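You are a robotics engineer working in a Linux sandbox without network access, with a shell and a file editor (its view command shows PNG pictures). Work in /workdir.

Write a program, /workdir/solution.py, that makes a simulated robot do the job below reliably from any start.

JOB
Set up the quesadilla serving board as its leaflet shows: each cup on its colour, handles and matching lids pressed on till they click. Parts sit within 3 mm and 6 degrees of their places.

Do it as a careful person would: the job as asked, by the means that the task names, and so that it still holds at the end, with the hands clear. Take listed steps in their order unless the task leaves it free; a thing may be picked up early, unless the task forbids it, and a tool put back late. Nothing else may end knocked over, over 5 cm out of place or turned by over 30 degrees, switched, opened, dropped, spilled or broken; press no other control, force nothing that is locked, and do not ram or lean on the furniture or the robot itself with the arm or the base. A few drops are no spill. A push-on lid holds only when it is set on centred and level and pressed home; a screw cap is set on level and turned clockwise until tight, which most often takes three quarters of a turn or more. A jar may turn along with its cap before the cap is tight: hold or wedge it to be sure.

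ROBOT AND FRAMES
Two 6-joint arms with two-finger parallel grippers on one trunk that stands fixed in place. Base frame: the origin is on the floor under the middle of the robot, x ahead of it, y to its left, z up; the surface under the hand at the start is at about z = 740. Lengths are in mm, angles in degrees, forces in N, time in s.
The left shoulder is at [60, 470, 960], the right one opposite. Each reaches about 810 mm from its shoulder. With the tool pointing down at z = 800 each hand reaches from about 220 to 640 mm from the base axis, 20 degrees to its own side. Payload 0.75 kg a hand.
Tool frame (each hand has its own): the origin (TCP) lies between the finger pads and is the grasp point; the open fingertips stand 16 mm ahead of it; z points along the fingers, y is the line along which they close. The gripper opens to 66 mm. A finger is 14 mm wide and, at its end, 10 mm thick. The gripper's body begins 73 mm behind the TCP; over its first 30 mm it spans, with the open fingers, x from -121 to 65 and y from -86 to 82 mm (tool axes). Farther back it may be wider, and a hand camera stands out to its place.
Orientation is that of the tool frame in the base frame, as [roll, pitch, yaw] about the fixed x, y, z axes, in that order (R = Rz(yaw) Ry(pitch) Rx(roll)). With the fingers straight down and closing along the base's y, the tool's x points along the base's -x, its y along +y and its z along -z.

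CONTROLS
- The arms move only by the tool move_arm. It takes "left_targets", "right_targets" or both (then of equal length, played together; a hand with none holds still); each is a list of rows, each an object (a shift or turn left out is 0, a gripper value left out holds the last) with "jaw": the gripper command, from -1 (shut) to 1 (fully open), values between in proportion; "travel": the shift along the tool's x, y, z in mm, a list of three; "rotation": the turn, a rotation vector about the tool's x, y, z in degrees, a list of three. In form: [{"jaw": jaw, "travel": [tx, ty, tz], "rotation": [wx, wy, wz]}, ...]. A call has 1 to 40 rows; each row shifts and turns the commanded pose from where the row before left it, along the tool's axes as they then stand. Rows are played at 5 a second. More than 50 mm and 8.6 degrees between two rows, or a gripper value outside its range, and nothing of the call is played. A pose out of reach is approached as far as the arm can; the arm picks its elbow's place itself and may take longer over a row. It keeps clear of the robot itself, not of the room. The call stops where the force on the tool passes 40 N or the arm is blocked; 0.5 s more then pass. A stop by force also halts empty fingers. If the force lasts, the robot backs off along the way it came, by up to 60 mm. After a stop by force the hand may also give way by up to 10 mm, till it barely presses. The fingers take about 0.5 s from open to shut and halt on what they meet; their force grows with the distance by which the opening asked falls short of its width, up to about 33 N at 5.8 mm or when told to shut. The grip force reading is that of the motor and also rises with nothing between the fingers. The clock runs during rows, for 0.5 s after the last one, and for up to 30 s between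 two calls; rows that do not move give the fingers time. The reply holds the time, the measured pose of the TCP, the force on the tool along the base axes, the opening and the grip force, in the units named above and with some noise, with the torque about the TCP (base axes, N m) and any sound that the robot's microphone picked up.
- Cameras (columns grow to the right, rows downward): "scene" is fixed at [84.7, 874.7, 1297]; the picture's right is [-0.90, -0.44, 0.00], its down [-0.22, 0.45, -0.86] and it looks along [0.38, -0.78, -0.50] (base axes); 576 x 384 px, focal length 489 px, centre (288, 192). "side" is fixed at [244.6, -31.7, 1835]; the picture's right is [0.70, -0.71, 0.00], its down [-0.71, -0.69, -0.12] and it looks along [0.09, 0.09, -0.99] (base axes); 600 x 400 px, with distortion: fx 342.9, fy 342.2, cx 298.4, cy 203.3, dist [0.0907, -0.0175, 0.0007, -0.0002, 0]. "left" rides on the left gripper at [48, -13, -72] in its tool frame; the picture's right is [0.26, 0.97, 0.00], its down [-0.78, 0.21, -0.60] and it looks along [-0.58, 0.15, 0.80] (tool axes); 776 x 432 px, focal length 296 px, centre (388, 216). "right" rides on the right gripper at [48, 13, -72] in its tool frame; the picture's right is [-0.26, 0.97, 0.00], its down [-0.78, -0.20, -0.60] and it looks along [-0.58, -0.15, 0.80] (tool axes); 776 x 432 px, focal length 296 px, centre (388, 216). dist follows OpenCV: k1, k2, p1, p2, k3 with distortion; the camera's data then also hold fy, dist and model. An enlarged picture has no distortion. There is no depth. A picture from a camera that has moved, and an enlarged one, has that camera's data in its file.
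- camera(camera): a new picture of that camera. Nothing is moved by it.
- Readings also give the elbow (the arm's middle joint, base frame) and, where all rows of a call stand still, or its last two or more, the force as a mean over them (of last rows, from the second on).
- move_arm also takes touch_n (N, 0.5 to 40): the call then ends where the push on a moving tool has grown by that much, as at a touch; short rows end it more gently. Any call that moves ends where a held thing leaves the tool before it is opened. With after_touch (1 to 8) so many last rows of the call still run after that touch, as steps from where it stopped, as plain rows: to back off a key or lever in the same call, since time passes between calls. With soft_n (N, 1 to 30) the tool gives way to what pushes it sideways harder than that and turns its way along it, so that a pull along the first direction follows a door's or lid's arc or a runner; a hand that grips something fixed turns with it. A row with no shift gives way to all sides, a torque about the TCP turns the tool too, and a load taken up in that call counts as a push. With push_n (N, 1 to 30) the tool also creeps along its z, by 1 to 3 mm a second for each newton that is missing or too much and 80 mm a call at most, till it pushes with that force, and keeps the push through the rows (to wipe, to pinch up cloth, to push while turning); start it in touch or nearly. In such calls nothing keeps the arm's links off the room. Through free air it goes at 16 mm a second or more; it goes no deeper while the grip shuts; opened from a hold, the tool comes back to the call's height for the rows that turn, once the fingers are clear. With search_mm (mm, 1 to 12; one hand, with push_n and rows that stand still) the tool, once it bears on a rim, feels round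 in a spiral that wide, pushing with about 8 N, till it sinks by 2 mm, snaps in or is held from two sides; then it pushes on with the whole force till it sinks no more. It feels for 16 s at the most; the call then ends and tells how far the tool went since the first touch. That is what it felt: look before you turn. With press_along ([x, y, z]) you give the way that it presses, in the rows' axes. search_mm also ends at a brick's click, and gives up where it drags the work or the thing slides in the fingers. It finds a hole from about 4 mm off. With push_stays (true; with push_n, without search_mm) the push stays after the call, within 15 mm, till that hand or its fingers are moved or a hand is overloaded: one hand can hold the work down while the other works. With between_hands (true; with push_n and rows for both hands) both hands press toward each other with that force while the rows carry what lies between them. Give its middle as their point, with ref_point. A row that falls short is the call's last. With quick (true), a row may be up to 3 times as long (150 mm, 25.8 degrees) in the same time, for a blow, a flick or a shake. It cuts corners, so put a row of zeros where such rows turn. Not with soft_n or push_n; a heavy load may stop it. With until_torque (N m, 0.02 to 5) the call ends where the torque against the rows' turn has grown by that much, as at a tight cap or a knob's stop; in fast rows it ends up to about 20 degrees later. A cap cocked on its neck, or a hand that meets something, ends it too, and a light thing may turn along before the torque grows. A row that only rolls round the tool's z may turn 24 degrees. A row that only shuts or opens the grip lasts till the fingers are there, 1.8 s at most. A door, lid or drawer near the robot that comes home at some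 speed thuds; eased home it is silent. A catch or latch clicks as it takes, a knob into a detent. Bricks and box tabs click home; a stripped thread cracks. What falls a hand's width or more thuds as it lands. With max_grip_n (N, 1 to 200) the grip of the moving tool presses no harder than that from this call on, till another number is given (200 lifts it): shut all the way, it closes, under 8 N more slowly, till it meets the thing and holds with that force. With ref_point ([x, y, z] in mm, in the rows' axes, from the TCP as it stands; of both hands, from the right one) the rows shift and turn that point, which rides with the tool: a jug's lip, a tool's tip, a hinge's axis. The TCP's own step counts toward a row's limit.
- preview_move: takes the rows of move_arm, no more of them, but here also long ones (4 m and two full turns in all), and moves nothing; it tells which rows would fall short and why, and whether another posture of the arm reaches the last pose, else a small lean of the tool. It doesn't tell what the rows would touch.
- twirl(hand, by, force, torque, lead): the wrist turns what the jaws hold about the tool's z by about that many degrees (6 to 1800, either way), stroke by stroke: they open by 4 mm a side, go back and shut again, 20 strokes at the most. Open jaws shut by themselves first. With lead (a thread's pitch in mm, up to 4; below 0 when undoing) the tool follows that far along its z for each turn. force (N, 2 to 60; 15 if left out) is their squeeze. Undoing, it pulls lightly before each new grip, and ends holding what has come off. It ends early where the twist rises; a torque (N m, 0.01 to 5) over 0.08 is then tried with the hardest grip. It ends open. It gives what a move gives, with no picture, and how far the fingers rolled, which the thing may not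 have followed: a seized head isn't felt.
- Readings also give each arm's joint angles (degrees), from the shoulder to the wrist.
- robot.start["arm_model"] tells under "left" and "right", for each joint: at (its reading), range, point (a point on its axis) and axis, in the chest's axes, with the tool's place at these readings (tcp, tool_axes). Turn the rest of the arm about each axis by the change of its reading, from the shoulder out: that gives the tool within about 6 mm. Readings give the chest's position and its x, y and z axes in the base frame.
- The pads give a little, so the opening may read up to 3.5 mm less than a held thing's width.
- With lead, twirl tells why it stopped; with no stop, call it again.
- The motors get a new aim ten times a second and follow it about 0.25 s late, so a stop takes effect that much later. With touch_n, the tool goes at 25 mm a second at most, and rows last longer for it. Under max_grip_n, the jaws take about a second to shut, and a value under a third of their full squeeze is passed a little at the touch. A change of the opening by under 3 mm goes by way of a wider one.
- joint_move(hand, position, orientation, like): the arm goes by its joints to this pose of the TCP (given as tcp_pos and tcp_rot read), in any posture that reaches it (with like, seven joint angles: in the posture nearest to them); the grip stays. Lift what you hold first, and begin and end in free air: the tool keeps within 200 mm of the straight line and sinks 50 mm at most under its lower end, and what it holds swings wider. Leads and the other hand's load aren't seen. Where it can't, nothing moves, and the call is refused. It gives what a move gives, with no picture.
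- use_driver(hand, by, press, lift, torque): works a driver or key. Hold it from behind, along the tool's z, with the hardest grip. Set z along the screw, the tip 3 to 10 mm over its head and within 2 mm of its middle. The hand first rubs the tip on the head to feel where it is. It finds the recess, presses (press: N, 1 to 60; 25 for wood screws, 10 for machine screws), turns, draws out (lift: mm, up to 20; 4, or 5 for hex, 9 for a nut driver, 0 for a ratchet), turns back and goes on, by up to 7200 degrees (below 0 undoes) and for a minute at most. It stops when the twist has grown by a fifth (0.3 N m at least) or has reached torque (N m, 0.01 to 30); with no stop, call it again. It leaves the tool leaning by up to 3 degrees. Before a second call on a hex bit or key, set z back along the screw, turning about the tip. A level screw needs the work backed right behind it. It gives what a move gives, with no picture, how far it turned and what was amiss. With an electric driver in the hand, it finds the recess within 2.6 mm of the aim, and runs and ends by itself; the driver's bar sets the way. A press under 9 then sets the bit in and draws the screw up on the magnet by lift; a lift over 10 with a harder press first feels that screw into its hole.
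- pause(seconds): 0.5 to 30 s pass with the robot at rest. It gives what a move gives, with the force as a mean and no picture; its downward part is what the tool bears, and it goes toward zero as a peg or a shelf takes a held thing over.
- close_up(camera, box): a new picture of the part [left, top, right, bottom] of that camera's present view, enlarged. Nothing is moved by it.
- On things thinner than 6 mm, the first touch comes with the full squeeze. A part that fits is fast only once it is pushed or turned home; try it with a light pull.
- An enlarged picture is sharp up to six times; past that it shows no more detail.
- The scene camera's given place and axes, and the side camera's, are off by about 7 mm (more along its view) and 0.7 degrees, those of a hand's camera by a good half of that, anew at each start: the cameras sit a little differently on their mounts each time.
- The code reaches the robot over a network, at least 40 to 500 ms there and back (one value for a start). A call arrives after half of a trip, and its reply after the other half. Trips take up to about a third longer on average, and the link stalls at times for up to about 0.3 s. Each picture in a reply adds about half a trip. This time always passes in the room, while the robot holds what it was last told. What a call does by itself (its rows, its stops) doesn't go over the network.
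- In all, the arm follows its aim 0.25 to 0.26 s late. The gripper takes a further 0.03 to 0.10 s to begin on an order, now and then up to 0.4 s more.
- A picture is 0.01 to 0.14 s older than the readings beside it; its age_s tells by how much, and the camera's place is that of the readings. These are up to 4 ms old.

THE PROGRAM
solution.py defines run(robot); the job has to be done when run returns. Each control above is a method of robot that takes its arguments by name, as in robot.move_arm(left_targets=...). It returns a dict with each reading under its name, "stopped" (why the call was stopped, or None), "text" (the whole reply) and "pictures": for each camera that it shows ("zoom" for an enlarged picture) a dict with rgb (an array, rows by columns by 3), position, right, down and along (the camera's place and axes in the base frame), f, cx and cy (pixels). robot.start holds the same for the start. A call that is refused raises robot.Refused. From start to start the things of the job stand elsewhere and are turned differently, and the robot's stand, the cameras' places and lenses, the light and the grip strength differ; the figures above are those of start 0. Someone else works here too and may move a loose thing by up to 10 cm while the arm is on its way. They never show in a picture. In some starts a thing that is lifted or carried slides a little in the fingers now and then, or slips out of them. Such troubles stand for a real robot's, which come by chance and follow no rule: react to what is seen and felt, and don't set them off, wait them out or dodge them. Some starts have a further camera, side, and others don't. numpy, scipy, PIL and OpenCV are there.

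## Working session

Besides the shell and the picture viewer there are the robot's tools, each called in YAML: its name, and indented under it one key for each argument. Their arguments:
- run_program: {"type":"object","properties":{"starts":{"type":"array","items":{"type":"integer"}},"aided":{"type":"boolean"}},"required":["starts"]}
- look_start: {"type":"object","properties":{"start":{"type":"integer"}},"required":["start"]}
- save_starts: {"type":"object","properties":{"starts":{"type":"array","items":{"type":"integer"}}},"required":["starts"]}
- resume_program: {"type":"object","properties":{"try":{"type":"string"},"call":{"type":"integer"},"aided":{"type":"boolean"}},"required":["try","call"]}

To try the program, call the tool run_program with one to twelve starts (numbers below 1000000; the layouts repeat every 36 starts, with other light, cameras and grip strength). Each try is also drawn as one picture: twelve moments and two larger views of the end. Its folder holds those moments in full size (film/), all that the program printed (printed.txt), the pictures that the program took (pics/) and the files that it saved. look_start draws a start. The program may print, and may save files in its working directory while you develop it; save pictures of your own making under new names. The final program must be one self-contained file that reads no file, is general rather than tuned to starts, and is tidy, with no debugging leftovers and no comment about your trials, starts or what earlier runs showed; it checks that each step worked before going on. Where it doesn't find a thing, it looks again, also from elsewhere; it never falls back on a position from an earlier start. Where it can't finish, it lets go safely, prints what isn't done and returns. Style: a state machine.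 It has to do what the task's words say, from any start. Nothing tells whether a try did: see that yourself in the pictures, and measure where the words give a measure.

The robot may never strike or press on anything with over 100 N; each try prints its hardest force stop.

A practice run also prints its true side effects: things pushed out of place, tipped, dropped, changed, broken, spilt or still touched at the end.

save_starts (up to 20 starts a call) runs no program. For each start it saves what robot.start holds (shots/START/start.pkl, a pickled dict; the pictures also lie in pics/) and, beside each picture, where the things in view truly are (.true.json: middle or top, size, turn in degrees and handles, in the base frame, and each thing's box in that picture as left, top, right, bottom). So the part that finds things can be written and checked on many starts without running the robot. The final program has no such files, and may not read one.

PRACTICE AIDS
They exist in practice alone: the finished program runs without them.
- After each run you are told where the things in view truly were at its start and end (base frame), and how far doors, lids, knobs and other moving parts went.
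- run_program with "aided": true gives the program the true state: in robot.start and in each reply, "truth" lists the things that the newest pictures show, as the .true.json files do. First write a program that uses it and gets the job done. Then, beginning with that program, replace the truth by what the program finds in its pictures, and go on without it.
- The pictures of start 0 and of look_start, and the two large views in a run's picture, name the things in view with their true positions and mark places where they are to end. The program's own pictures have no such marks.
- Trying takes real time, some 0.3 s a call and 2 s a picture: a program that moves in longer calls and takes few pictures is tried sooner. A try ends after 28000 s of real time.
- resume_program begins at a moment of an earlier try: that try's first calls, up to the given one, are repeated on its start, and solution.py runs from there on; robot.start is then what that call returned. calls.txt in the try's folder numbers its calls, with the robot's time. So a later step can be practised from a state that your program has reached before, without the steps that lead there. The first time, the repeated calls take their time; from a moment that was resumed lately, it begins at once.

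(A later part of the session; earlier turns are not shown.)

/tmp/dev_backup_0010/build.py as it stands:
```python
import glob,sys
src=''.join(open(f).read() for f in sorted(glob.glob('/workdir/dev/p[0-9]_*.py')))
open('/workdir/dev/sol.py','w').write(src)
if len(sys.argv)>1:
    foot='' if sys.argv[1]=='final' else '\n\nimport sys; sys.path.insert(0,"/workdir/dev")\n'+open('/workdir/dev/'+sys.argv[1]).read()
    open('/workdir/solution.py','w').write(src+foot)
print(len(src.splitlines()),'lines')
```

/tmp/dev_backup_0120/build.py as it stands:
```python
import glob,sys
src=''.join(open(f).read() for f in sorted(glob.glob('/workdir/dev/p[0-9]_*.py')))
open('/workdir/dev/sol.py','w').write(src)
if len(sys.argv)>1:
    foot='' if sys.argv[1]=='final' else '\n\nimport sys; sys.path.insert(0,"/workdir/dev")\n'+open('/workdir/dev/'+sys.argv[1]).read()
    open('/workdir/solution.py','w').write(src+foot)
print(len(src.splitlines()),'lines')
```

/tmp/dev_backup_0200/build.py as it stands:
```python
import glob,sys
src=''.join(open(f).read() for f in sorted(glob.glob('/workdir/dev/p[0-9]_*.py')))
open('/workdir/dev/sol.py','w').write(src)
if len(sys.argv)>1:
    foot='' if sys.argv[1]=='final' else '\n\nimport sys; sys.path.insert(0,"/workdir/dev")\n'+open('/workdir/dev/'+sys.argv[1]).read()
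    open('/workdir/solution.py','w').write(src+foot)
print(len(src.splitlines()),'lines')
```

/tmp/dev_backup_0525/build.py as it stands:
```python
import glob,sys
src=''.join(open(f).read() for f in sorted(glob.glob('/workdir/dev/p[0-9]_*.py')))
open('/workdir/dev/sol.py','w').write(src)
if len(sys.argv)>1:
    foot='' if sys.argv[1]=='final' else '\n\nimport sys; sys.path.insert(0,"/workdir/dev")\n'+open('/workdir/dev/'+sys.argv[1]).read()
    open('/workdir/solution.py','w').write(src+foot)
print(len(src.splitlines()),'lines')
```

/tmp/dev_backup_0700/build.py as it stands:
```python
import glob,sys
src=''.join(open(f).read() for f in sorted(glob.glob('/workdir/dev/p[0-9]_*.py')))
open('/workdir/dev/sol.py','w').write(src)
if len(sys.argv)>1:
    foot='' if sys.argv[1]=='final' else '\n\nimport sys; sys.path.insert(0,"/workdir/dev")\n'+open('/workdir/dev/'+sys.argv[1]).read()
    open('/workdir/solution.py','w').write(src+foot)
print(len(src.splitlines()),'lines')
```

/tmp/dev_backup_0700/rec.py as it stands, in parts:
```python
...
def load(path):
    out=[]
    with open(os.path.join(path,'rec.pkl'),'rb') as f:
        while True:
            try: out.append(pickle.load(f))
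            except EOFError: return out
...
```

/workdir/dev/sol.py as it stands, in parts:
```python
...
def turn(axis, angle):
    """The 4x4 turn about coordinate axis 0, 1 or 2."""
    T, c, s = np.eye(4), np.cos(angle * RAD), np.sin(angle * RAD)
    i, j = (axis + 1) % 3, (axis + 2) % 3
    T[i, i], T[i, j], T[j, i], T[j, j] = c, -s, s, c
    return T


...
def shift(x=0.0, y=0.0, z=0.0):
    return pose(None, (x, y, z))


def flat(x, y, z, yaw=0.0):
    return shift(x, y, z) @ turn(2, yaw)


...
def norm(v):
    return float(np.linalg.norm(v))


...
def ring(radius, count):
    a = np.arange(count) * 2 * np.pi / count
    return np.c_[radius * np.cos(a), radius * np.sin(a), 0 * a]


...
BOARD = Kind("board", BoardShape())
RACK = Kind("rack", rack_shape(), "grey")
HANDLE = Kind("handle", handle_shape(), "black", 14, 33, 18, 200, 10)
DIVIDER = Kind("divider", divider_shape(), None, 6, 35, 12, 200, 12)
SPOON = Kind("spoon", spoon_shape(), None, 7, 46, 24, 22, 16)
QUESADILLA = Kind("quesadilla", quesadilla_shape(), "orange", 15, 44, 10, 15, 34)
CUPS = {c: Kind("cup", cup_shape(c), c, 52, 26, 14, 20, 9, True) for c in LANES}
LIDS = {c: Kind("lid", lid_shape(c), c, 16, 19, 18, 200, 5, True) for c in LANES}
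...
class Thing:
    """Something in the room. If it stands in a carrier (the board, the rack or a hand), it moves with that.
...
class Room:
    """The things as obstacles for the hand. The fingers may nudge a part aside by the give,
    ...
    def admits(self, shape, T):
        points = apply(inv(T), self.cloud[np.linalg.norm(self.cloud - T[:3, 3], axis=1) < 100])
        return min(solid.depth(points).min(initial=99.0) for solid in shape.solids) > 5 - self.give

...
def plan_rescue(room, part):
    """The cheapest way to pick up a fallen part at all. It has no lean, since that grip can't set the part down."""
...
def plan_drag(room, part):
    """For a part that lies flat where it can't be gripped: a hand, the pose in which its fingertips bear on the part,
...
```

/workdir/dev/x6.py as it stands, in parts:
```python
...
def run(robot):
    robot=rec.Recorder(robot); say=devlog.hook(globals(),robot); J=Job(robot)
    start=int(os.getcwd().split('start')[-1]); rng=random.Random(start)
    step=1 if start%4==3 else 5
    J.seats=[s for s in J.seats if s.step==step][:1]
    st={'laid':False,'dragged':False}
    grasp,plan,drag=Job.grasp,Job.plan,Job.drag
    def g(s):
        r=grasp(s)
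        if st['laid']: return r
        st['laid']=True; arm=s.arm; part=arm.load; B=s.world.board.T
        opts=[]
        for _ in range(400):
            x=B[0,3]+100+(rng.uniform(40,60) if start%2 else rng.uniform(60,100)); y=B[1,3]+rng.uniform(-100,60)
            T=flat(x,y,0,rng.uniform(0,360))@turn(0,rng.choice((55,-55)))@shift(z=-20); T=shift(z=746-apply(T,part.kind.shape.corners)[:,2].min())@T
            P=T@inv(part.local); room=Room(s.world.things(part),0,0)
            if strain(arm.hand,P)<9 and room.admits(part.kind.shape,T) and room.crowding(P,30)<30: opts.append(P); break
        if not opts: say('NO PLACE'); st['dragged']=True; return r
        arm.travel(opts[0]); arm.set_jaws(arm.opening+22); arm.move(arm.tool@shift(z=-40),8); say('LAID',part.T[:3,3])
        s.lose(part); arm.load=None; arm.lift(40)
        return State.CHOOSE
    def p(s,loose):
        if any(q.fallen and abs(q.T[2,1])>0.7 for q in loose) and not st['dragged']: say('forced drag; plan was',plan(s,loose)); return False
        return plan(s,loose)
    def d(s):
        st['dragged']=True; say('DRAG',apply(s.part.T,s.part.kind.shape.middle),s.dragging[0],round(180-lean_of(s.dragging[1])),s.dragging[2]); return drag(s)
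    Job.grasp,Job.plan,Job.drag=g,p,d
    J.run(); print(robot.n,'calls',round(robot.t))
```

run_program:
  starts: [92,93,94,95,98,101]
  aided: true

```text
start 92: the program ran to its end; ended at 183 s after 97 calls; force stops 0; side effects: none; picture: runs/042_start92/film.png
truly, at the start (base frame, mm): serving board middle [400.0, -73.0, 757.0], turned -94.0 degrees; divider middle [397.0, 245.0, 769.0], turned -90.0 degrees; divider middle [397.0, 215.0, 769.0], turned -90.0 degrees; divider middle [397.0, 185.0, 769.0], turned -90.0 degrees; divider middle [397.0, 155.0, 769.0], turned -90.0 degrees; divider middle [397.0, 125.0, 769.0], turned -90.0 degrees; dip spoon middle [317.0, 235.0, 786.0], turned -90.0 degrees; dip spoon middle [317.0, 185.0, 786.0], turned -90.0 degrees; dip spoon middle [317.0, 135.0, 786.0], turned -90.0 degrees; toasted quesadilla middle [573.0, 239.0, 770.0], turned -94.0 degrees; toasted quesadilla middle [353.0, 284.0, 766.0], turned -82.0 degrees; toasted quesadilla middle [567.0, 172.0, 770.0], turned -94.0 degrees; toasted quesadilla middle [585.0, 33.0, 766.0], turned -42.0 degrees; salsa cup middle [465.0, -314.0, 757.0], turned -110.0 degrees; sour cream cup middle [328.0, -441.0, 757.0], turned 162.0 degrees; guacamole cup middle [367.0, -286.0, 757.0], turned -91.0 degrees
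truly, at the end (base frame, mm): serving board middle [400.0, -73.0, 757.0], turned -94.0 degrees; divider middle [397.0, 245.0, 769.0], turned -90.0 degrees; divider middle [397.0, 215.0, 769.0], turned -90.0 degrees; divider middle [397.0, 185.0, 769.0], turned -90.0 degrees; divider middle [397.0, 155.0, 769.0], turned -90.0 degrees; divider middle [397.0, 125.0, 769.0], turned -90.0 degrees; dip spoon middle [317.0, 235.0, 786.0], turned -90.0 degrees; dip spoon middle [317.0, 185.0, 786.0], turned -90.0 degrees; dip spoon middle [317.0, 135.0, 786.0], turned -90.0 degrees; toasted quesadilla middle [407.0, 25.0, 790.0], turned -94.0 degrees; toasted quesadilla middle [353.0, 284.0, 766.0], turned -82.0 degrees; toasted quesadilla middle [567.0, 172.0, 770.0], turned -94.0 degrees; toasted quesadilla middle [585.0, 33.0, 766.0], turned -42.0 degrees; salsa cup middle [465.0, -314.0, 757.0], turned -110.0 degrees; sour cream cup middle [328.0, -441.0, 757.0], turned 162.0 degrees; guacamole cup middle [367.0, -286.0, 757.0], turned -91.0 degrees
97 97 calls 137

start 93: the program ran to its end; ended at 189 s after 96 calls; force stops 0; side effects: none; picture: runs/042_start93/film.png
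truly, at the start (base frame, mm): serving board middle [397.0, 72.0, 757.0], turned -90.0 degrees; divider middle [382.0, 408.0, 769.0], turned -89.0 degrees; divider middle [382.0, 378.0, 769.0], turned -89.0 degrees; divider middle [383.0, 348.0, 769.0], turned -89.0 degrees; divider middle [383.0, 318.0, 769.0], turned -89.0 degrees; divider middle [384.0, 288.0, 769.0], turned -89.0 degrees; dip spoon middle [302.0, 396.0, 786.0], turned -89.0 degrees; dip spoon middle [303.0, 346.0, 786.0], turned -89.0 degrees; dip spoon middle [304.0, 296.0, 786.0], turned -89.0 degrees; toasted quesadilla middle [552.0, 380.0, 770.0], turned -96.0 degrees; toasted quesadilla middle [548.0, 346.0, 770.0], turned -96.0 degrees; toasted quesadilla middle [545.0, 312.0, 770.0], turned -96.0 degrees; toasted quesadilla middle [588.0, 175.0, 766.0], turned -61.0 degrees; salsa cup middle [587.0, 0.0, 757.0], turned -35.0 degrees; sour cream cup middle [615.0, -315.0, 757.0], turned -152.0 degrees; guacamole cup middle [402.0, -182.0, 757.0], turned 132.0 degrees
truly, at the end (base frame, mm): serving board middle [397.0, 72.0, 757.0], turned -90.0 degrees; divider middle [382.0, 408.0, 769.0], turned -89.0 degrees; divider middle [382.0, 378.0, 769.0], turned -89.0 degrees; divider middle [383.0, 348.0, 769.0], turned -89.0 degrees; divider middle [383.0, 318.0, 769.0], turned -89.0 degrees; divider middle [384.0, 288.0, 769.0], turned -89.0 degrees; dip spoon middle [302.0, 396.0, 786.0], turned -89.0 degrees; dip spoon middle [303.0, 346.0, 786.0], turned -89.0 degrees; dip spoon middle [304.0, 296.0, 786.0], turned -89.0 degrees; toasted quesadilla middle [396.0, 170.0, 790.0], turned -90.0 degrees; toasted quesadilla middle [548.0, 346.0, 770.0], turned -96.0 degrees; toasted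 quesadilla middle [545.0, 312.0, 770.0], turned -96.0 degrees; toasted quesadilla middle [588.0, 175.0, 766.0], turned -61.0 degrees; salsa cup middle [587.0, 0.0, 757.0], turned -35.0 degrees; sour cream cup middle [615.0, -315.0, 757.0], turned -152.0 degrees; guacamole cup middle [402.0, -182.0, 757.0], turned 132.0 degrees
96 96 calls 138

start 94: the program ran to its end; ended at 209 s after 97 calls; force stops 0; side effects: none; picture: runs/042_start94/film.png
truly, at the start (base frame, mm): serving board middle [377.0, 8.0, 757.0], turned -91.0 degrees; divider middle [401.0, 351.0, 769.0], turned -93.0 degrees; divider middle [399.0, 321.0, 769.0], turned -93.0 degrees; divider middle [397.0, 291.0, 769.0], turned -93.0 degrees; divider middle [396.0, 261.0, 769.0], turned -93.0 degrees; divider middle [394.0, 231.0, 769.0], turned -93.0 degrees; dip spoon middle [321.0, 346.0, 786.0], turned -93.0 degrees; dip spoon middle [318.0, 296.0, 786.0], turned -93.0 degrees; dip spoon middle [315.0, 246.0, 786.0], turned -93.0 degrees; toasted quesadilla middle [551.0, 306.0, 770.0], turned -94.0 degrees; toasted quesadilla middle [707.0, 285.0, 766.0], turned 60.0 degrees; toasted quesadilla middle [546.0, 238.0, 770.0], turned -94.0 degrees; toasted quesadilla middle [544.0, 204.0, 770.0], turned -94.0 degrees; salsa cup middle [573.0, -97.0, 757.0], turned 121.0 degrees; sour cream cup middle [424.0, -231.0, 757.0], turned -136.0 degrees; guacamole cup middle [291.0, -375.0, 757.0], turned -47.0 degrees
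truly, at the end (base frame, mm): serving board middle [377.0, 8.0, 757.0], turned -91.0 degrees; divider middle [401.0, 351.0, 769.0], turned -93.0 degrees; divider middle [399.0, 321.0, 769.0], turned -93.0 degrees; divider middle [397.0, 291.0, 769.0], turned -93.0 degrees; divider middle [396.0, 261.0, 769.0], turned -93.0 degrees; divider middle [394.0, 231.0, 769.0], turned -93.0 degrees; dip spoon middle [321.0, 346.0, 786.0], turned -93.0 degrees; dip spoon middle [318.0, 296.0, 786.0], turned -93.0 degrees; dip spoon middle [315.0, 246.0, 786.0], turned -93.0 degrees; toasted quesadilla middle [379.0, 106.0, 790.0], turned -91.0 degrees; toasted quesadilla middle [707.0, 285.0, 766.0], turned 60.0 degrees; toasted quesadilla middle [546.0, 238.0, 770.0], turned -94.0 degrees; toasted quesadilla middle [544.0, 204.0, 770.0], turned -94.0 degrees; salsa cup middle [573.0, -97.0, 757.0], turned 121.0 degrees; sour cream cup middle [424.0, -231.0, 757.0], turned -136.0 degrees; guacamole cup middle [291.0, -375.0, 757.0], turned -47.0 degrees
97 97 calls 150

start 95: the program ran to its end; ended at 432 s after 188 calls; force stops 0; side effects: none; picture: runs/042_start95/film.png
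truly, at the start (base frame, mm): serving board middle [375.0, 84.0, 757.0], turned -88.0 degrees; divider middle [420.0, 418.0, 769.0], turned -111.0 degrees; divider middle [409.0, 390.0, 769.0], turned -111.0 degrees; divider middle [398.0, 362.0, 769.0], turned -111.0 degrees; divider middle [387.0, 334.0, 769.0], turned -111.0 degrees; divider middle [376.0, 306.0, 769.0], turned -111.0 degrees; dip spoon middle [342.0, 437.0, 786.0], turned -111.0 degrees; dip spoon middle [324.0, 391.0, 786.0], turned -111.0 degrees; dip spoon middle [305.0, 344.0, 786.0], turned -111.0 degrees; toasted quesadilla middle [624.0, 376.0, 766.0], turned -170.0 degrees; toasted quesadilla middle [540.0, 399.0, 770.0], turned -89.0 degrees; toasted quesadilla middle [540.0, 365.0, 770.0], turned -89.0 degrees; toasted quesadilla middle [654.0, 226.0, 766.0], turned -165.0 degrees; salsa cup middle [640.0, -16.0, 757.0], turned -120.0 degrees; sour cream cup middle [538.0, -138.0, 757.0], turned -3.0 degrees; guacamole cup middle [501.0, -280.0, 757.0], turned 25.0 degrees
truly, at the end (base frame, mm): serving board middle [375.0, 84.0, 757.0], turned -89.0 degrees; divider middle [419.0, 417.0, 769.0], turned -111.0 degrees; divider middle [408.0, 389.0, 769.0], turned -111.0 degrees; divider middle [373.0, 195.0, 775.0], turned -89.0 degrees; divider middle [331.0, -255.0, 763.0], turned 135.0 degrees; divider middle [376.0, 305.0, 769.0], turned -111.0 degrees; dip spoon middle [341.0, 437.0, 786.0], turned -111.0 degrees; dip spoon middle [323.0, 390.0, 786.0], turned -111.0 degrees; dip spoon middle [305.0, 344.0, 786.0], turned -111.0 degrees; toasted quesadilla middle [624.0, 376.0, 766.0], turned -170.0 degrees; toasted quesadilla middle [540.0, 399.0, 770.0], turned -89.0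 degrees; toasted quesadilla middle [540.0, 365.0, 770.0], turned -89.0 degrees; toasted quesadilla middle [654.0, 226.0, 766.0], turned -165.0 degrees; salsa cup middle [640.0, -16.0, 757.0], turned -120.0 degrees; sour cream cup middle [538.0, -138.0, 757.0], turned -3.0 degrees; guacamole cup middle [501.0, -280.0, 757.0], turned 25.0 degrees
188 188 calls 294

start 98: the program ran to its end; ended at 202 s after 97 calls; force stops 0; side effects: none; picture: runs/042_start98/film.png
truly, at the start (base frame, mm): serving board middle [406.0, -79.0, 757.0], turned -92.0 degrees; divider middle [397.0, 266.0, 769.0], turned -89.0 degrees; divider middle [398.0, 236.0, 769.0], turned -89.0 degrees; divider middle [399.0, 206.0, 769.0], turned -89.0 degrees; divider middle [400.0, 176.0, 769.0], turned -89.0 degrees; divider middle [401.0, 146.0, 769.0], turned -89.0 degrees; dip spoon middle [318.0, 254.0, 786.0], turned -89.0 degrees; dip spoon middle [319.0, 204.0, 786.0], turned -89.0 degrees; dip spoon middle [320.0, 154.0, 786.0], turned -89.0 degrees; toasted quesadilla middle [634.0, 213.0, 766.0], turned -12.0 degrees; toasted quesadilla middle [533.0, 193.0, 770.0], turned -93.0 degrees; toasted quesadilla middle [531.0, 159.0, 770.0], turned -93.0 degrees; toasted quesadilla middle [271.0, 76.0, 766.0], turned -178.0 degrees; salsa cup middle [287.0, -314.0, 757.0], turned 20.0 degrees; sour cream cup middle [496.0, -362.0, 757.0], turned -151.0 degrees; guacamole cup middle [348.0, -411.0, 757.0], turned -138.0 degrees
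truly, at the end (base frame, mm): serving board middle [406.0, -79.0, 757.0], turned -92.0 degrees; divider middle [397.0, 266.0, 769.0], turned -89.0 degrees; divider middle [398.0, 236.0, 769.0], turned -89.0 degrees; divider middle [399.0, 206.0, 769.0], turned -89.0 degrees; divider middle [400.0, 176.0, 769.0], turned -89.0 degrees; divider middle [401.0, 146.0, 769.0], turned -89.0 degrees; dip spoon middle [318.0, 254.0, 786.0], turned -89.0 degrees; dip spoon middle [319.0, 204.0, 786.0], turned -89.0 degrees; dip spoon middle [320.0, 154.0, 786.0], turned -89.0 degrees; toasted quesadilla middle [634.0, 213.0, 766.0], turned -12.0 degrees; toasted quesadilla middle [533.0, 193.0, 770.0], turned -93.0 degrees; toasted quesadilla middle [531.0, 159.0, 770.0], turned -93.0 degrees; toasted quesadilla middle [408.0, 18.0, 790.0], turned -92.0 degrees; salsa cup middle [287.0, -314.0, 757.0], turned 20.0 degrees; sour cream cup middle [496.0, -362.0, 757.0], turned -151.0 degrees; guacamole cup middle [348.0, -411.0, 757.0], turned -138.0 degrees
97 97 calls 144

start 101: the program ran to its end; ended at 201 s after 96 calls; force stops 0; side effects: none; picture: runs/042_start101/film.png
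truly, at the start (base frame, mm): serving board middle [379.0, -86.0, 757.0], turned -92.0 degrees; divider middle [402.0, 247.0, 769.0], turned -80.0 degrees; divider middle [407.0, 218.0, 769.0], turned -80.0 degrees; divider middle [413.0, 188.0, 769.0], turned -80.0 degrees; divider middle [418.0, 158.0, 769.0], turned -80.0 degrees; divider middle [423.0, 129.0, 769.0], turned -80.0 degrees; dip spoon middle [325.0, 223.0, 786.0], turned -80.0 degrees; dip spoon middle [334.0, 174.0, 786.0], turned -80.0 degrees; dip spoon middle [343.0, 125.0, 786.0], turned -80.0 degrees; toasted quesadilla middle [592.0, 218.0, 770.0], turned -86.0 degrees; toasted quesadilla middle [594.0, 184.0, 770.0], turned -86.0 degrees; toasted quesadilla middle [596.0, 150.0, 770.0], turned -86.0 degrees; toasted quesadilla middle [544.0, -55.0, 766.0], turned -25.0 degrees; salsa cup middle [489.0, -368.0, 757.0], turned 109.0 degrees; sour cream cup middle [541.0, -482.0, 757.0], turned 149.0 degrees; guacamole cup middle [373.0, -385.0, 757.0], turned 30.0 degrees
truly, at the end (base frame, mm): serving board middle [379.0, -86.0, 757.0], turned -92.0 degrees; divider middle [402.0, 247.0, 769.0], turned -80.0 degrees; divider middle [407.0, 218.0, 769.0], turned -80.0 degrees; divider middle [413.0, 188.0, 769.0], turned -80.0 degrees; divider middle [418.0, 158.0, 769.0], turned -80.0 degrees; divider middle [423.0, 129.0, 769.0], turned -80.0 degrees; dip spoon middle [325.0, 223.0, 786.0], turned -80.0 degrees; dip spoon middle [334.0, 174.0, 786.0], turned -80.0 degrees; dip spoon middle [343.0, 125.0, 786.0], turned -80.0 degrees; toasted quesadilla middle [382.0, 11.0, 790.0], turned -93.0 degrees; toasted quesadilla middle [594.0, 184.0, 770.0], turned -86.0 degrees; toasted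 quesadilla middle [596.0, 150.0, 770.0], turned -86.0 degrees; toasted quesadilla middle [544.0, -55.0, 766.0], turned -25.0 degrees; salsa cup middle [489.0, -368.0, 757.0], turned 109.0 degrees; sour cream cup middle [541.0, -482.0, 757.0], turned 149.0 degrees; guacamole cup middle [373.0, -385.0, 757.0], turned 30.0 degrees
96 96 calls 149
```

```bash
cd /workdir/runs; ls | tail -8; grep -H -e "NO PLACE" -e LAID -e DRAG -e forced -e spot_fallen -e '!!' 042_*/log.txt | cut -c1-330; grep -A14 "DRAG \[" 042_start95/log.txt | cut -c1-220
```

```text
040_start99
041_start95
042_start101
042_start92
042_start93
042_start94
042_start95
042_start98
042_start101/log.txt:65 NO PLACE
042_start101/log.txt:96 !! 96 calls 149
042_start92/log.txt:65 NO PLACE
042_start92/log.txt:97 !! 97 calls 137
042_start93/log.txt:65 NO PLACE
042_start93/log.txt:96 !! 96 calls 138
042_start94/log.txt:65 NO PLACE
042_start94/log.txt:97 !! 97 calls 150
042_start95/log.txt:68 LAID [524.3  36.7 764.8]
042_start95/log.txt:78 spot_fallen divider 0.64[526.3  26.6 744.2] lean 87 0.63[526.2  26.7 744.2] lean 87 0.50[526.0  26.7 744.6] lean 93 TRUE [('divid', [419.0, 417.0, 769.0], 0), ('divid', [409.0, 389.0, 769.0], 0), ('divid', [398.0, 361.0, 769.0], 0), ('divid', [528.0, 30.0, 743.0], 90), ('divid', [376.0, 305.0, 769.0], 0)]
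042_start95/log.txt:78 forced drag; plan was True
042_start95/log.txt:78 -- DRAG
042_start95/log.txt:78 DRAG [526.3  26.6 744.2] left 30 [  0.0 140.0   0.0]
042_start95/log.txt:93 spot_fallen divider 0.63[529.0 152.6 743.7] lean 88 0.63[529.0 152.5 743.6] lean 88 0.62[528.9 152.6 743.8] lean 88 TRUE [('divid', [419.0, 417.0, 769.0], 0), ('divid', [409.0, 389.0, 769.0], 0), ('divid', [398.0, 361.0, 769.0], 0), ('divid', [528.0, 156.0, 743.0], 90), ('divid', [376.0, 305.0, 769.0], 0)]
042_start95/log.txt:151 spot_fallen divider 0.64[ 328.7 -257.2  763.0] lean 1 0.48[ 329.8 -259.0  770.3] lean 174 TRUE [('divid', [419.0, 417.0, 769.0], 0), ('divid', [409.0, 389.0, 769.0], 0), ('divid', [398.0, 361.0, 769.0], 0), ('divid', [331.0, -255.0, 763.0], 0), ('divid', [376.0, 305.0, 769.0], 0)]
042_start95/log.txt:188 !! 188 calls 294
042_start98/log.txt:66 NO PLACE
042_start98/log.txt:97 !! 97 calls 144
78 DRAG [526.3  26.6 744.2] left 30 [  0.0 140.0   0.0]
79 move l 23 [525.4  31.7 772.0] err [1.7 0.4 0.6] 0.3 Fz 1.9 op 12.5 
80 play push_n=3 [528.8  31.1 763.2] op 12.6 grip 0.0 F [-2.7  2.3  7.4] 
81 play push_n=3 [528.7 163.1 763.0] op 12.4 grip 0.0 F [ 6.6 -6.8  5.0] 
82 move l 3 [528.7 163.1 771.0] err [4.0 8.6 5.4] 0.7 Fz -4.0 op 12.5 
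83 move l 5 [528.7 163.1 803.0] err [0.6 4.4 6.3] 0.8 Fz -2.8 op 12.5 
83 -- SEARCH
84 move l 2 [529.3 167.6 866.0] err [-2.5  2.7  5.7] 0.5 Fz -5.0 op 12.5 
86 move l 10 [563.9 218.5 954.6] err [-0.8  1.5 -1.8] 0.4 Fz -3.1 op 66.1 
88 move l 13 [515.1 154.7 969.5] err [-0.9 -0.6 -0.1] 0.2 Fz -1.3 op 66.1 
90 move l 9 [464.6 203.1 931.8] err [ 1.2 -0.3  2.2] 0.1 Fz 0.6 op 66.1 
92 move l 14 [460.9  95.3 954.9] err [-0.4 -0.1 -0.1] 0.4 Fz -2.1 op 66.1 
93 spot_fallen divider 0.63[529.0 152.6 743.7] lean 88 0.63[529.0 152.5 743.6] lean 88 0.62[528.9 152.6 743.8] lean 88 TRUE [('divid', [419.0, 417.0, 769.0], 0), ('divid', [409.0, 389.0, 769.0], 0), ('divid', [398.0, 361
93 ===== divider from [530.5 129.7 743.2] to [-112.0    0.0]  left cost 6.7 lean 90 open 66
94 move l 11 [531.7 151.3 828.2] err [ 2.3 -0.7  2.2] 0.3 Fz 2.8 op 66.1 
```

```bash
cd /workdir/dev; sed -i 's/rng.choice((55,-55))/rng.choice((36,-36))/; s/z=746-apply/z=748-apply/; s/range(400)/range(2500)/; s/step=1 if start%4==3 else 5/step=5/; s/\[:1\]/[3:]/' x6.py; grep -n "36,-36\|748\|2500\|\[3:\]" x6.py | cut -c1-120; python build.py x6.py
```

```text
6:    J.seats=[s for s in J.seats if s.step==step][3:]
14:        for _ in range(2500):
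16:            T=flat(x,y,0,rng.uniform(0,360))@turn(0,rng.choice((36,-36)))@shift(z=-20); T=shift(z=748-apply(T,part.ki
2318 lines
```

run_program:
  starts: [93,94,95,100]
  aided: true

```text
start 93: the program ran to its end; ended at 247 s after 122 calls; force stops 0; side effects: none; picture: runs/043_start93/film.png
truly, at the start (base frame, mm): serving board middle [397.0, 72.0, 757.0], turned -90.0 degrees; divider middle [382.0, 408.0, 769.0], turned -89.0 degrees; divider middle [382.0, 378.0, 769.0], turned -89.0 degrees; divider middle [383.0, 348.0, 769.0], turned -89.0 degrees; divider middle [383.0, 318.0, 769.0], turned -89.0 degrees; divider middle [384.0, 288.0, 769.0], turned -89.0 degrees; dip spoon middle [302.0, 396.0, 786.0], turned -89.0 degrees; dip spoon middle [303.0, 346.0, 786.0], turned -89.0 degrees; dip spoon middle [304.0, 296.0, 786.0], turned -89.0 degrees; toasted quesadilla middle [552.0, 380.0, 770.0], turned -96.0 degrees; toasted quesadilla middle [548.0, 346.0, 770.0], turned -96.0 degrees; toasted quesadilla middle [545.0, 312.0, 770.0], turned -96.0 degrees; toasted quesadilla middle [588.0, 175.0, 766.0], turned -61.0 degrees; salsa cup middle [587.0, 0.0, 757.0], turned -35.0 degrees; sour cream cup middle [615.0, -315.0, 757.0], turned -152.0 degrees; guacamole cup middle [402.0, -182.0, 757.0], turned 132.0 degrees
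truly, at the end (base frame, mm): serving board middle [397.0, 72.0, 757.0], turned -90.0 degrees; divider middle [382.0, 408.0, 769.0], turned -89.0 degrees; divider middle [382.0, 378.0, 769.0], turned -89.0 degrees; divider middle [383.0, 348.0, 769.0], turned -89.0 degrees; divider middle [383.0, 318.0, 769.0], turned -89.0 degrees; divider middle [384.0, 288.0, 769.0], turned -89.0 degrees; dip spoon middle [302.0, 396.0, 786.0], turned -89.0 degrees; dip spoon middle [303.0, 346.0, 786.0], turned -89.0 degrees; dip spoon middle [304.0, 296.0, 786.0], turned -89.0 degrees; toasted quesadilla middle [548.0, 133.0, 754.0], turned 117.0 degrees; toasted quesadilla middle [397.0, 82.0, 790.0], turned -89.0 degrees; toasted quesadilla middle [545.0, 312.0, 770.0], turned -96.0 degrees; toasted quesadilla middle [572.0, 203.0, 747.0], turned -134.0 degrees; salsa cup middle [587.0, 0.0, 757.0], turned -35.0 degrees; sour cream cup middle [615.0, -315.0, 757.0], turned -152.0 degrees; guacamole cup middle [402.0, -182.0, 757.0], turned 132.0 degrees
122 122 calls 152

start 94: the program ran to its end; ended at 420 s after 170 calls; force stops 0; side effects: none; picture: runs/043_start94/film.png
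truly, at the start (base frame, mm): serving board middle [377.0, 8.0, 757.0], turned -91.0 degrees; divider middle [401.0, 351.0, 769.0], turned -93.0 degrees; divider middle [399.0, 321.0, 769.0], turned -93.0 degrees; divider middle [397.0, 291.0, 769.0], turned -93.0 degrees; divider middle [396.0, 261.0, 769.0], turned -93.0 degrees; divider middle [394.0, 231.0, 769.0], turned -93.0 degrees; dip spoon middle [321.0, 346.0, 786.0], turned -93.0 degrees; dip spoon middle [318.0, 296.0, 786.0], turned -93.0 degrees; dip spoon middle [315.0, 246.0, 786.0], turned -93.0 degrees; toasted quesadilla middle [551.0, 306.0, 770.0], turned -94.0 degrees; toasted quesadilla middle [707.0, 285.0, 766.0], turned 60.0 degrees; toasted quesadilla middle [546.0, 238.0, 770.0], turned -94.0 degrees; toasted quesadilla middle [544.0, 204.0, 770.0], turned -94.0 degrees; salsa cup middle [573.0, -97.0, 757.0], turned 121.0 degrees; sour cream cup middle [424.0, -231.0, 757.0], turned -136.0 degrees; guacamole cup middle [291.0, -375.0, 757.0], turned -47.0 degrees
truly, at the end (base frame, mm): serving board middle [377.0, 8.0, 757.0], turned -91.0 degrees; divider middle [401.0, 351.0, 769.0], turned -93.0 degrees; divider middle [399.0, 321.0, 769.0], turned -93.0 degrees; divider middle [397.0, 291.0, 769.0], turned -93.0 degrees; divider middle [396.0, 261.0, 769.0], turned -93.0 degrees; divider middle [394.0, 231.0, 769.0], turned -93.0 degrees; dip spoon middle [321.0, 346.0, 786.0], turned -93.0 degrees; dip spoon middle [318.0, 296.0, 786.0], turned -93.0 degrees; dip spoon middle [315.0, 246.0, 786.0], turned -93.0 degrees; toasted quesadilla middle [520.0, 24.0, 747.0], turned -54.0 degrees; toasted quesadilla middle [707.0, 285.0, 766.0], turned 60.0 degrees; toasted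 quesadilla middle [379.0, 19.0, 790.0], turned -91.0 degrees; toasted quesadilla middle [544.0, 204.0, 770.0], turned -94.0 degrees; salsa cup middle [573.0, -97.0, 757.0], turned 121.0 degrees; sour cream cup middle [424.0, -231.0, 757.0], turned -136.0 degrees; guacamole cup middle [291.0, -375.0, 757.0], turned -47.0 degrees
78 CHOOSE: no way found to bring a quesadilla to its place
97 CHOOSE: no way found to bring a quesadilla to its place
170 170 calls 236

start 95: the program ran to its end; ended at 374 s after 156 calls; force stops 0; side effects: none; picture: runs/043_start95/film.png
truly, at the start (base frame, mm): serving board middle [375.0, 84.0, 757.0], turned -88.0 degrees; divider middle [420.0, 418.0, 769.0], turned -111.0 degrees; divider middle [409.0, 390.0, 769.0], turned -111.0 degrees; divider middle [398.0, 362.0, 769.0], turned -111.0 degrees; divider middle [387.0, 334.0, 769.0], turned -111.0 degrees; divider middle [376.0, 306.0, 769.0], turned -111.0 degrees; dip spoon middle [342.0, 437.0, 786.0], turned -111.0 degrees; dip spoon middle [324.0, 391.0, 786.0], turned -111.0 degrees; dip spoon middle [305.0, 344.0, 786.0], turned -111.0 degrees; toasted quesadilla middle [624.0, 376.0, 766.0], turned -170.0 degrees; toasted quesadilla middle [540.0, 399.0, 770.0], turned -89.0 degrees; toasted quesadilla middle [540.0, 365.0, 770.0], turned -89.0 degrees; toasted quesadilla middle [654.0, 226.0, 766.0], turned -165.0 degrees; salsa cup middle [640.0, -16.0, 757.0], turned -120.0 degrees; sour cream cup middle [538.0, -138.0, 757.0], turned -3.0 degrees; guacamole cup middle [501.0, -280.0, 757.0], turned 25.0 degrees
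truly, at the end (base frame, mm): serving board middle [375.0, 84.0, 757.0], turned -88.0 degrees; divider middle [420.0, 418.0, 769.0], turned -111.0 degrees; divider middle [409.0, 390.0, 769.0], turned -111.0 degrees; divider middle [398.0, 362.0, 769.0], turned -111.0 degrees; divider middle [387.0, 334.0, 769.0], turned -111.0 degrees; divider middle [376.0, 306.0, 769.0], turned -111.0 degrees; dip spoon middle [342.0, 437.0, 786.0], turned -111.0 degrees; dip spoon middle [324.0, 391.0, 786.0], turned -111.0 degrees; dip spoon middle [305.0, 344.0, 786.0], turned -111.0 degrees; toasted quesadilla middle [624.0, 376.0, 766.0], turned -170.0 degrees; toasted quesadilla middle [373.0, 96.0, 789.0], turned -88.0 degrees; toasted quesadilla middle [540.0, 365.0, 770.0], turned -89.0 degrees; toasted quesadilla middle [654.0, 226.0, 766.0], turned -165.0 degrees; salsa cup middle [640.0, -16.0, 757.0], turned -120.0 degrees; sour cream cup middle [538.0, -138.0, 757.0], turned -3.0 degrees; guacamole cup middle [501.0, -280.0, 757.0], turned 25.0 degrees
156 156 calls 225

start 100: the program ran to its end; ended at 338 s after 146 calls; force stops 0; side effects: none; picture: runs/043_start100/film.png
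truly, at the start (base frame, mm): serving board middle [401.0, 72.0, 757.0], turned -93.0 degrees; divider middle [382.0, 395.0, 769.0], turned -87.0 degrees; divider middle [384.0, 365.0, 769.0], turned -87.0 degrees; divider middle [385.0, 335.0, 769.0], turned -87.0 degrees; divider middle [387.0, 305.0, 769.0], turned -87.0 degrees; divider middle [389.0, 275.0, 769.0], turned -87.0 degrees; dip spoon middle [303.0, 380.0, 786.0], turned -87.0 degrees; dip spoon middle [306.0, 330.0, 786.0], turned -87.0 degrees; dip spoon middle [309.0, 280.0, 786.0], turned -87.0 degrees; toasted quesadilla middle [633.0, 197.0, 766.0], turned -44.0 degrees; toasted quesadilla middle [546.0, 360.0, 770.0], turned -92.0 degrees; toasted quesadilla middle [643.0, 334.0, 766.0], turned 11.0 degrees; toasted quesadilla middle [544.0, 292.0, 770.0], turned -92.0 degrees; salsa cup middle [395.0, -208.0, 757.0], turned 179.0 degrees; sour cream cup middle [477.0, -142.0, 757.0], turned 95.0 degrees; guacamole cup middle [476.0, -230.0, 757.0], turned -27.0 degrees
truly, at the end (base frame, mm): serving board middle [401.0, 72.0, 757.0], turned -93.0 degrees; divider middle [382.0, 395.0, 769.0], turned -87.0 degrees; divider middle [384.0, 365.0, 769.0], turned -87.0 degrees; divider middle [385.0, 335.0, 769.0], turned -87.0 degrees; divider middle [387.0, 305.0, 769.0], turned -87.0 degrees; divider middle [389.0, 275.0, 769.0], turned -87.0 degrees; dip spoon middle [303.0, 380.0, 786.0], turned -87.0 degrees; dip spoon middle [306.0, 330.0, 786.0], turned -87.0 degrees; dip spoon middle [309.0, 280.0, 786.0], turned -87.0 degrees; toasted quesadilla middle [633.0, 197.0, 766.0], turned -44.0 degrees; toasted quesadilla middle [575.0, 83.0, 747.0], turned 155.0 degrees; toasted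 quesadilla middle [643.0, 334.0, 766.0], turned 11.0 degrees; toasted quesadilla middle [401.0, 84.0, 790.0], turned -93.0 degrees; salsa cup middle [395.0, -208.0, 757.0], turned 179.0 degrees; sour cream cup middle [477.0, -142.0, 757.0], turned 95.0 degrees; guacamole cup middle [476.0, -230.0, 757.0], turned -27.0 degrees
78 CHOOSE: no way found to bring a quesadilla to its place
146 146 calls 199
```

```bash
cd /workdir/runs; for s in 93 94 95 100; do echo "#### $s"; grep -e "NO PLACE" -e LAID -e "DRAG \[" -e forced -e spot_fallen -e '!!' -e ===== -e "spot ques" -e "-- SET" -e "-- PASS" 043_start$s/log.txt | cut -c1-290; done;  grep -A5 "DRAG \[" 043_start95/log.txt | cut -c1-220
```

```text
#### 93
52 spot quesadilla 0.83(559,348,174) 0.81(556,314,173) 0.69(557,382,174) 0.60(566,347,-5) 0.60(536,316,-5) 0.53(539,350,-6) 0.52(585,172,26)
52 ===== quesadilla from [557.9 382.7 742.2] to [-10.5   0.0]  left cost 0.4 lean 0 open 25
69 LAID [555.8 125.7 782.8]
79 spot_fallen quesadilla 0.39[581.9 205.9 750.4] lean 92 0.32[557.5 130.9 769.7] lean 36 0.31[582.1 205.6 760.2] lean 74 TRUE [('toast', [548.0, 133.0, 754.0], 73), ('toast', [548.0, 346.0, 770.0], 0), ('toast', [545.0, 312.0, 770.0], 0), ('toast', [572.0, 203.0, 747.0], 90)]
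79 spot quesadilla 0.20(723,151,137) 0.16(545,162,42) 0.12(710,151,144) 0.09(671,-74,138)
79 ===== quesadilla from [559.2 348.2 742.2] to [-10.5   0.0]  left cost 0.8 lean 0 open 25
122 !! 122 calls 152
#### 94
52 spot quesadilla 0.74(551,235,-5) 0.73(548,202,-3) 0.73(556,306,-3) 0.65(548,202,176) 0.59(710,284,150) 0.57(535,307,-2) 0.47(527,238,-6)
52 ===== quesadilla from [556.2 306.5 741.3] to [-10.5   0.0]  left cost 0.1 lean 8 open 25
68 LAID [532.5  20.5 781.8]
78 spot_fallen quesadilla 0.65[522.6  24.9 751.7] lean 82 0.64[522.6  24.9 752.0] lean 81 0.64[522.5  24.9 751.7] lean 81 TRUE [('toast', [520.0, 24.0, 747.0], 90), ('toast', [707.0, 285.0, 766.0], 0), ('toast', [546.0, 238.0, 770.0], 0), ('toast', [544.0, 204.0, 770.0], 0)]
78 forced drag; plan was True
78 !! CHOOSE: no way found to bring a quesadilla to its place
89 spot quesadilla 0.74(710,284,150) 0.50(548,239,-3) 0.46(710,284,147) 0.29(505,222,43) 0.28(518,234,12) 0.24(509,209,71) 0.22(734,270,148)
89 spot_fallen quesadilla 0.22[698.0 286.2 800.5] lean 17 0.21[702.0 283.9 800.8] lean 4 TRUE [('toast', [520.0, 24.0, 747.0], 90), ('toast', [707.0, 285.0, 766.0], 0), ('toast', [546.0, 238.0, 770.0], 0), ('toast', [544.0, 204.0, 770.0], 0)]
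97 spot_fallen quesadilla 0.61[522.3  24.7 751.8] lean 81 0.60[522.3  24.7 751.9] lean 81 0.38[523.3  24.8 758.3] lean 65 TRUE [('toast', [520.0, 24.0, 747.0], 90), ('toast', [707.0, 285.0, 766.0], 0), ('toast', [546.0, 238.0, 770.0], 0), ('toast', [544.0, 204.0, 770.0], 0)]
97 spot quesadilla 0.50(550,209,176) 0.24(531,202,42) 0.16(524,195,61) 0.15(506,196,38) 0.15(570,200,140) 0.15(725,77,171) 0.14(735,102,1)
97 forced drag; plan was True
97 !! CHOOSE: no way found to bring a quesadilla to its place
108 spot quesadilla 0.75(548,236,-4) 0.71(549,203,176) 0.61(711,284,150) 0.39(547,206,176) 0.38(704,287,150) 0.35(548,236,175) 0.23(693,288,-5)
108 spot_fallen quesadilla 0.53[710.6 284.6 766.5] lean 1 0.48[706.2 286.0 773.2] lean 8 0.27[732.2  89.9 788.1] lean 102 TRUE [('toast', [520.0, 24.0, 747.0], 90), ('toast', [707.0, 285.0, 766.0], 0), ('toast', [546.0, 238.0, 770.0], 0), ('toast', [544.0, 204.0, 770.0], 0)]
112 spot quesadilla 0.14(732,111,159) 0.09(723,77,166) 0.08(709,117,-8)
116 spot quesadilla 0.21(300,452,89) 0.21(644,299,19) 0.08(489,450,87) 0.06(607,421,90) 0.03(306,443,116) 0.03(312,480,66)
120 spot quesadilla 0.10(590,451,90) 0.10(590,478,91) 0.03(597,502,123)
120 ===== quesadilla from [548.2 236.3 741.3] to [-10.5   0.0]  left cost 1.2 lean 8 open 20
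170 !! 170 calls 236
#### 95
52 spot quesadilla 0.82(546,360,0) 0.76(627,370,98) 0.74(546,395,0) 0.73(655,218,103) 0.67(546,360,0) 0.61(624,380,104) 0.47(525,360,0)
52 ===== quesadilla from [546.7 395.1 741.9] to [-10.5   0.0]  left cost 0.4 lean 0 open 25
69 LAID [521.3  87.3 780.9]
79 spot_fallen quesadilla 0.67[520.7  93.5 750.8] lean 84 0.66[520.7  93.5 750.7] lean 84 0.66[520.7  93.5 750.9] lean 84 TRUE [('toast', [624.0, 376.0, 766.0], 0), ('toast', [521.0, 97.0, 747.0], 90), ('toast', [540.0, 365.0, 770.0], 0), ('toast', [654.0, 226.0, 766.0], 0)]
79 forced drag; plan was True
79 DRAG [520.7  93.5 750.8] left 15 [ 0.0 60.0  0.0]
94 spot_fallen quesadilla 0.67[517.7 148.7 750.0] lean 84 0.67[517.7 148.7 750.2] lean 83 0.67[517.7 148.6 750.2] lean 84 TRUE [('toast', [624.0, 376.0, 766.0], 0), ('toast', [518.0, 152.0, 747.0], 90), ('toast', [540.0, 365.0, 770.0], 0), ('toast', [654.0, 226.0, 766.0], 0)]
94 ===== quesadilla from [531.8 127.2 747.3] to [-10.5   0.0]  left cost 3.9 lean 90 open 66
104 -- PASS_ON
156 !! 156 calls 225
#### 100
52 spot quesadilla 0.84(547,361,-2) 0.81(542,293,-1) 0.74(542,293,-1) 0.74(641,335,101) 0.62(526,361,-2) 0.56(631,197,45) 0.45(642,315,90)
52 ===== quesadilla from [547.6 361.2 742.4] to [-10.5   0.0]  left cost 0.0 lean 0 open 25
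68 LAID [583.7  80.0 783.4]
78 spot_fallen quesadilla 0.59[573.5  84.8 751.0] lean 82 0.58[573.5  84.8 750.9] lean 82 0.30[574.5  85.4 763.3] lean 51 TRUE [('toast', [633.0, 197.0, 766.0], 0), ('toast', [575.0, 83.0, 747.0], 90), ('toast', [643.0, 334.0, 766.0], 0), ('toast', [544.0, 292.0, 770.0], 0)]
78 forced drag; plan was True
78 !! CHOOSE: no way found to bring a quesadilla to its place
89 spot_fallen quesadilla 0.75[633.4 199.0 767.8] lean 2 0.74[633.6 199.1 768.1] lean 2 0.73[632.7 198.4 766.2] lean 1 TRUE [('toast', [633.0, 197.0, 766.0], 0), ('toast', [575.0, 83.0, 747.0], 90), ('toast', [643.0, 334.0, 766.0], 0), ('toast', [544.0, 292.0, 770.0], 0)]
89 spot quesadilla 0.71(640,334,99) 0.65(542,296,-2) 0.61(542,296,-2) 0.59(542,296,177) 0.56(635,341,113) 0.37(637,330,90) 0.28(635,290,66)
93 spot quesadilla 0.14(569,501,91) 0.13(753,151,111) 0.13(705,284,163) 0.12(710,306,157)
97 spot quesadilla 0.14(754,160,117) 0.11(291,499,89) 0.10(717,76,128) 0.09(700,300,1) 0.07(627,255,145) 0.04(301,461,101)
101 spot quesadilla 0.21(741,49,162) 0.20(713,258,27) 0.14(728,278,67) 0.12(592,123,65) 0.07(728,39,142)
101 ===== quesadilla from [542.9 296.9 740.8] to [-10.5   0.0]  left cost 0.0 lean 0 open 25
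146 !! 146 calls 199
79 DRAG [520.7  93.5 750.8] left 15 [ 0.0 60.0  0.0]
80 move l 16 [520.0  94.1 785.1] err [1.4 0.2 1.9] 0.3 Fz 2.1 op 12.2 
81 play push_n=3 [522.5  93.3 771.6] op 12.2 grip 0.1 F [-0.9  1.7  6.2] 
82 play push_n=3 [520.3 146.5 771.4] op 12.1 grip 0.1 F [ 7.9 -7.6  6.3] 
83 move l 3 [520.3 146.5 779.4] err [3.5 7.2 7.5] 0.6 Fz -3.5 op 12.2 
84 move l 5 [520.3 146.5 811.4] err [-0.7  3.5  6.8] 0.5 Fz -4.0 op 12.2 
```

```bash
cd /workdir/dev; cat > t42.py <<'EOF'
from sol import *
import pickle
np.set_printoptions(suppress=True,precision=0,linewidth=200)
kinds={k.title:k for k in [BOARD,RACK,HANDLE,DIVIDER,SPOON,QUESADILLA,*CUPS.values(),*LIDS.values()]}
for s,(x,y,yaw) in ((94,(522,25,-54)),(100,(574,84,155))):
    f=open(f'/workdir/runs/043_start{s}/snaps.pkl','rb'); S=[]
    while True:
        try: S.append(pickle.load(f))
        except EOFError: break
    sn=[a for a in S if a['n']<=78][-1]
    things=[Thing(kinds[t],T) for t,T,c in sn['things'] if T is not None]
    print(s,[(t.kind.title,t.T[:2,3]) for t in things if norm(t.T[:2,3]-(x,y))<190])
    room=Room(things,0,0)
    for yw in (yaw,yaw+90):
        T=flat(x,y,751,yw)@turn(0,82)@shift(z=-26); p=Thing(QUESADILLA,T)
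        ok=[way[:2] for way in np.vstack([ring(d,16) for d in (60,100)]) if all(room.admits(p.kind.shape,shift(z=6)@shift(*t*way)@T) for t in (.25,.5,.75,1))]
        print(' yaw',yw,'here',room.admits(p.kind.shape,T),plan_rescue(room,p).hand,'free ways',np.array(ok).tolist() and np.array(ok).round().astype(int).tolist(),'drag',plan_drag(room,p) is not None)
EOF
timeout 250 python t42.py
```

```text
94 [('board', array([380.,   8.])), ('handle', array([593.,  65.])), ('red cup', array([578., -99.])), ('quesadilla', array([549., 203.]))]
 yaw -54 here True None free ways [[0, -60], [23, -55], [42, -42], [92, -38]] drag True
 yaw 36 here False None free ways [] drag False
100 [('board', array([400.,  74.])), ('handle', array([586., -16.])), ('handle', array([550., 137.])), ('quesadilla', array([631., 198.]))]
 yaw 155 here False left free ways [] drag False
 yaw 245 here False None free ways [[55, -23], [100, 0], [92, 38], [92, -38]] drag False
```

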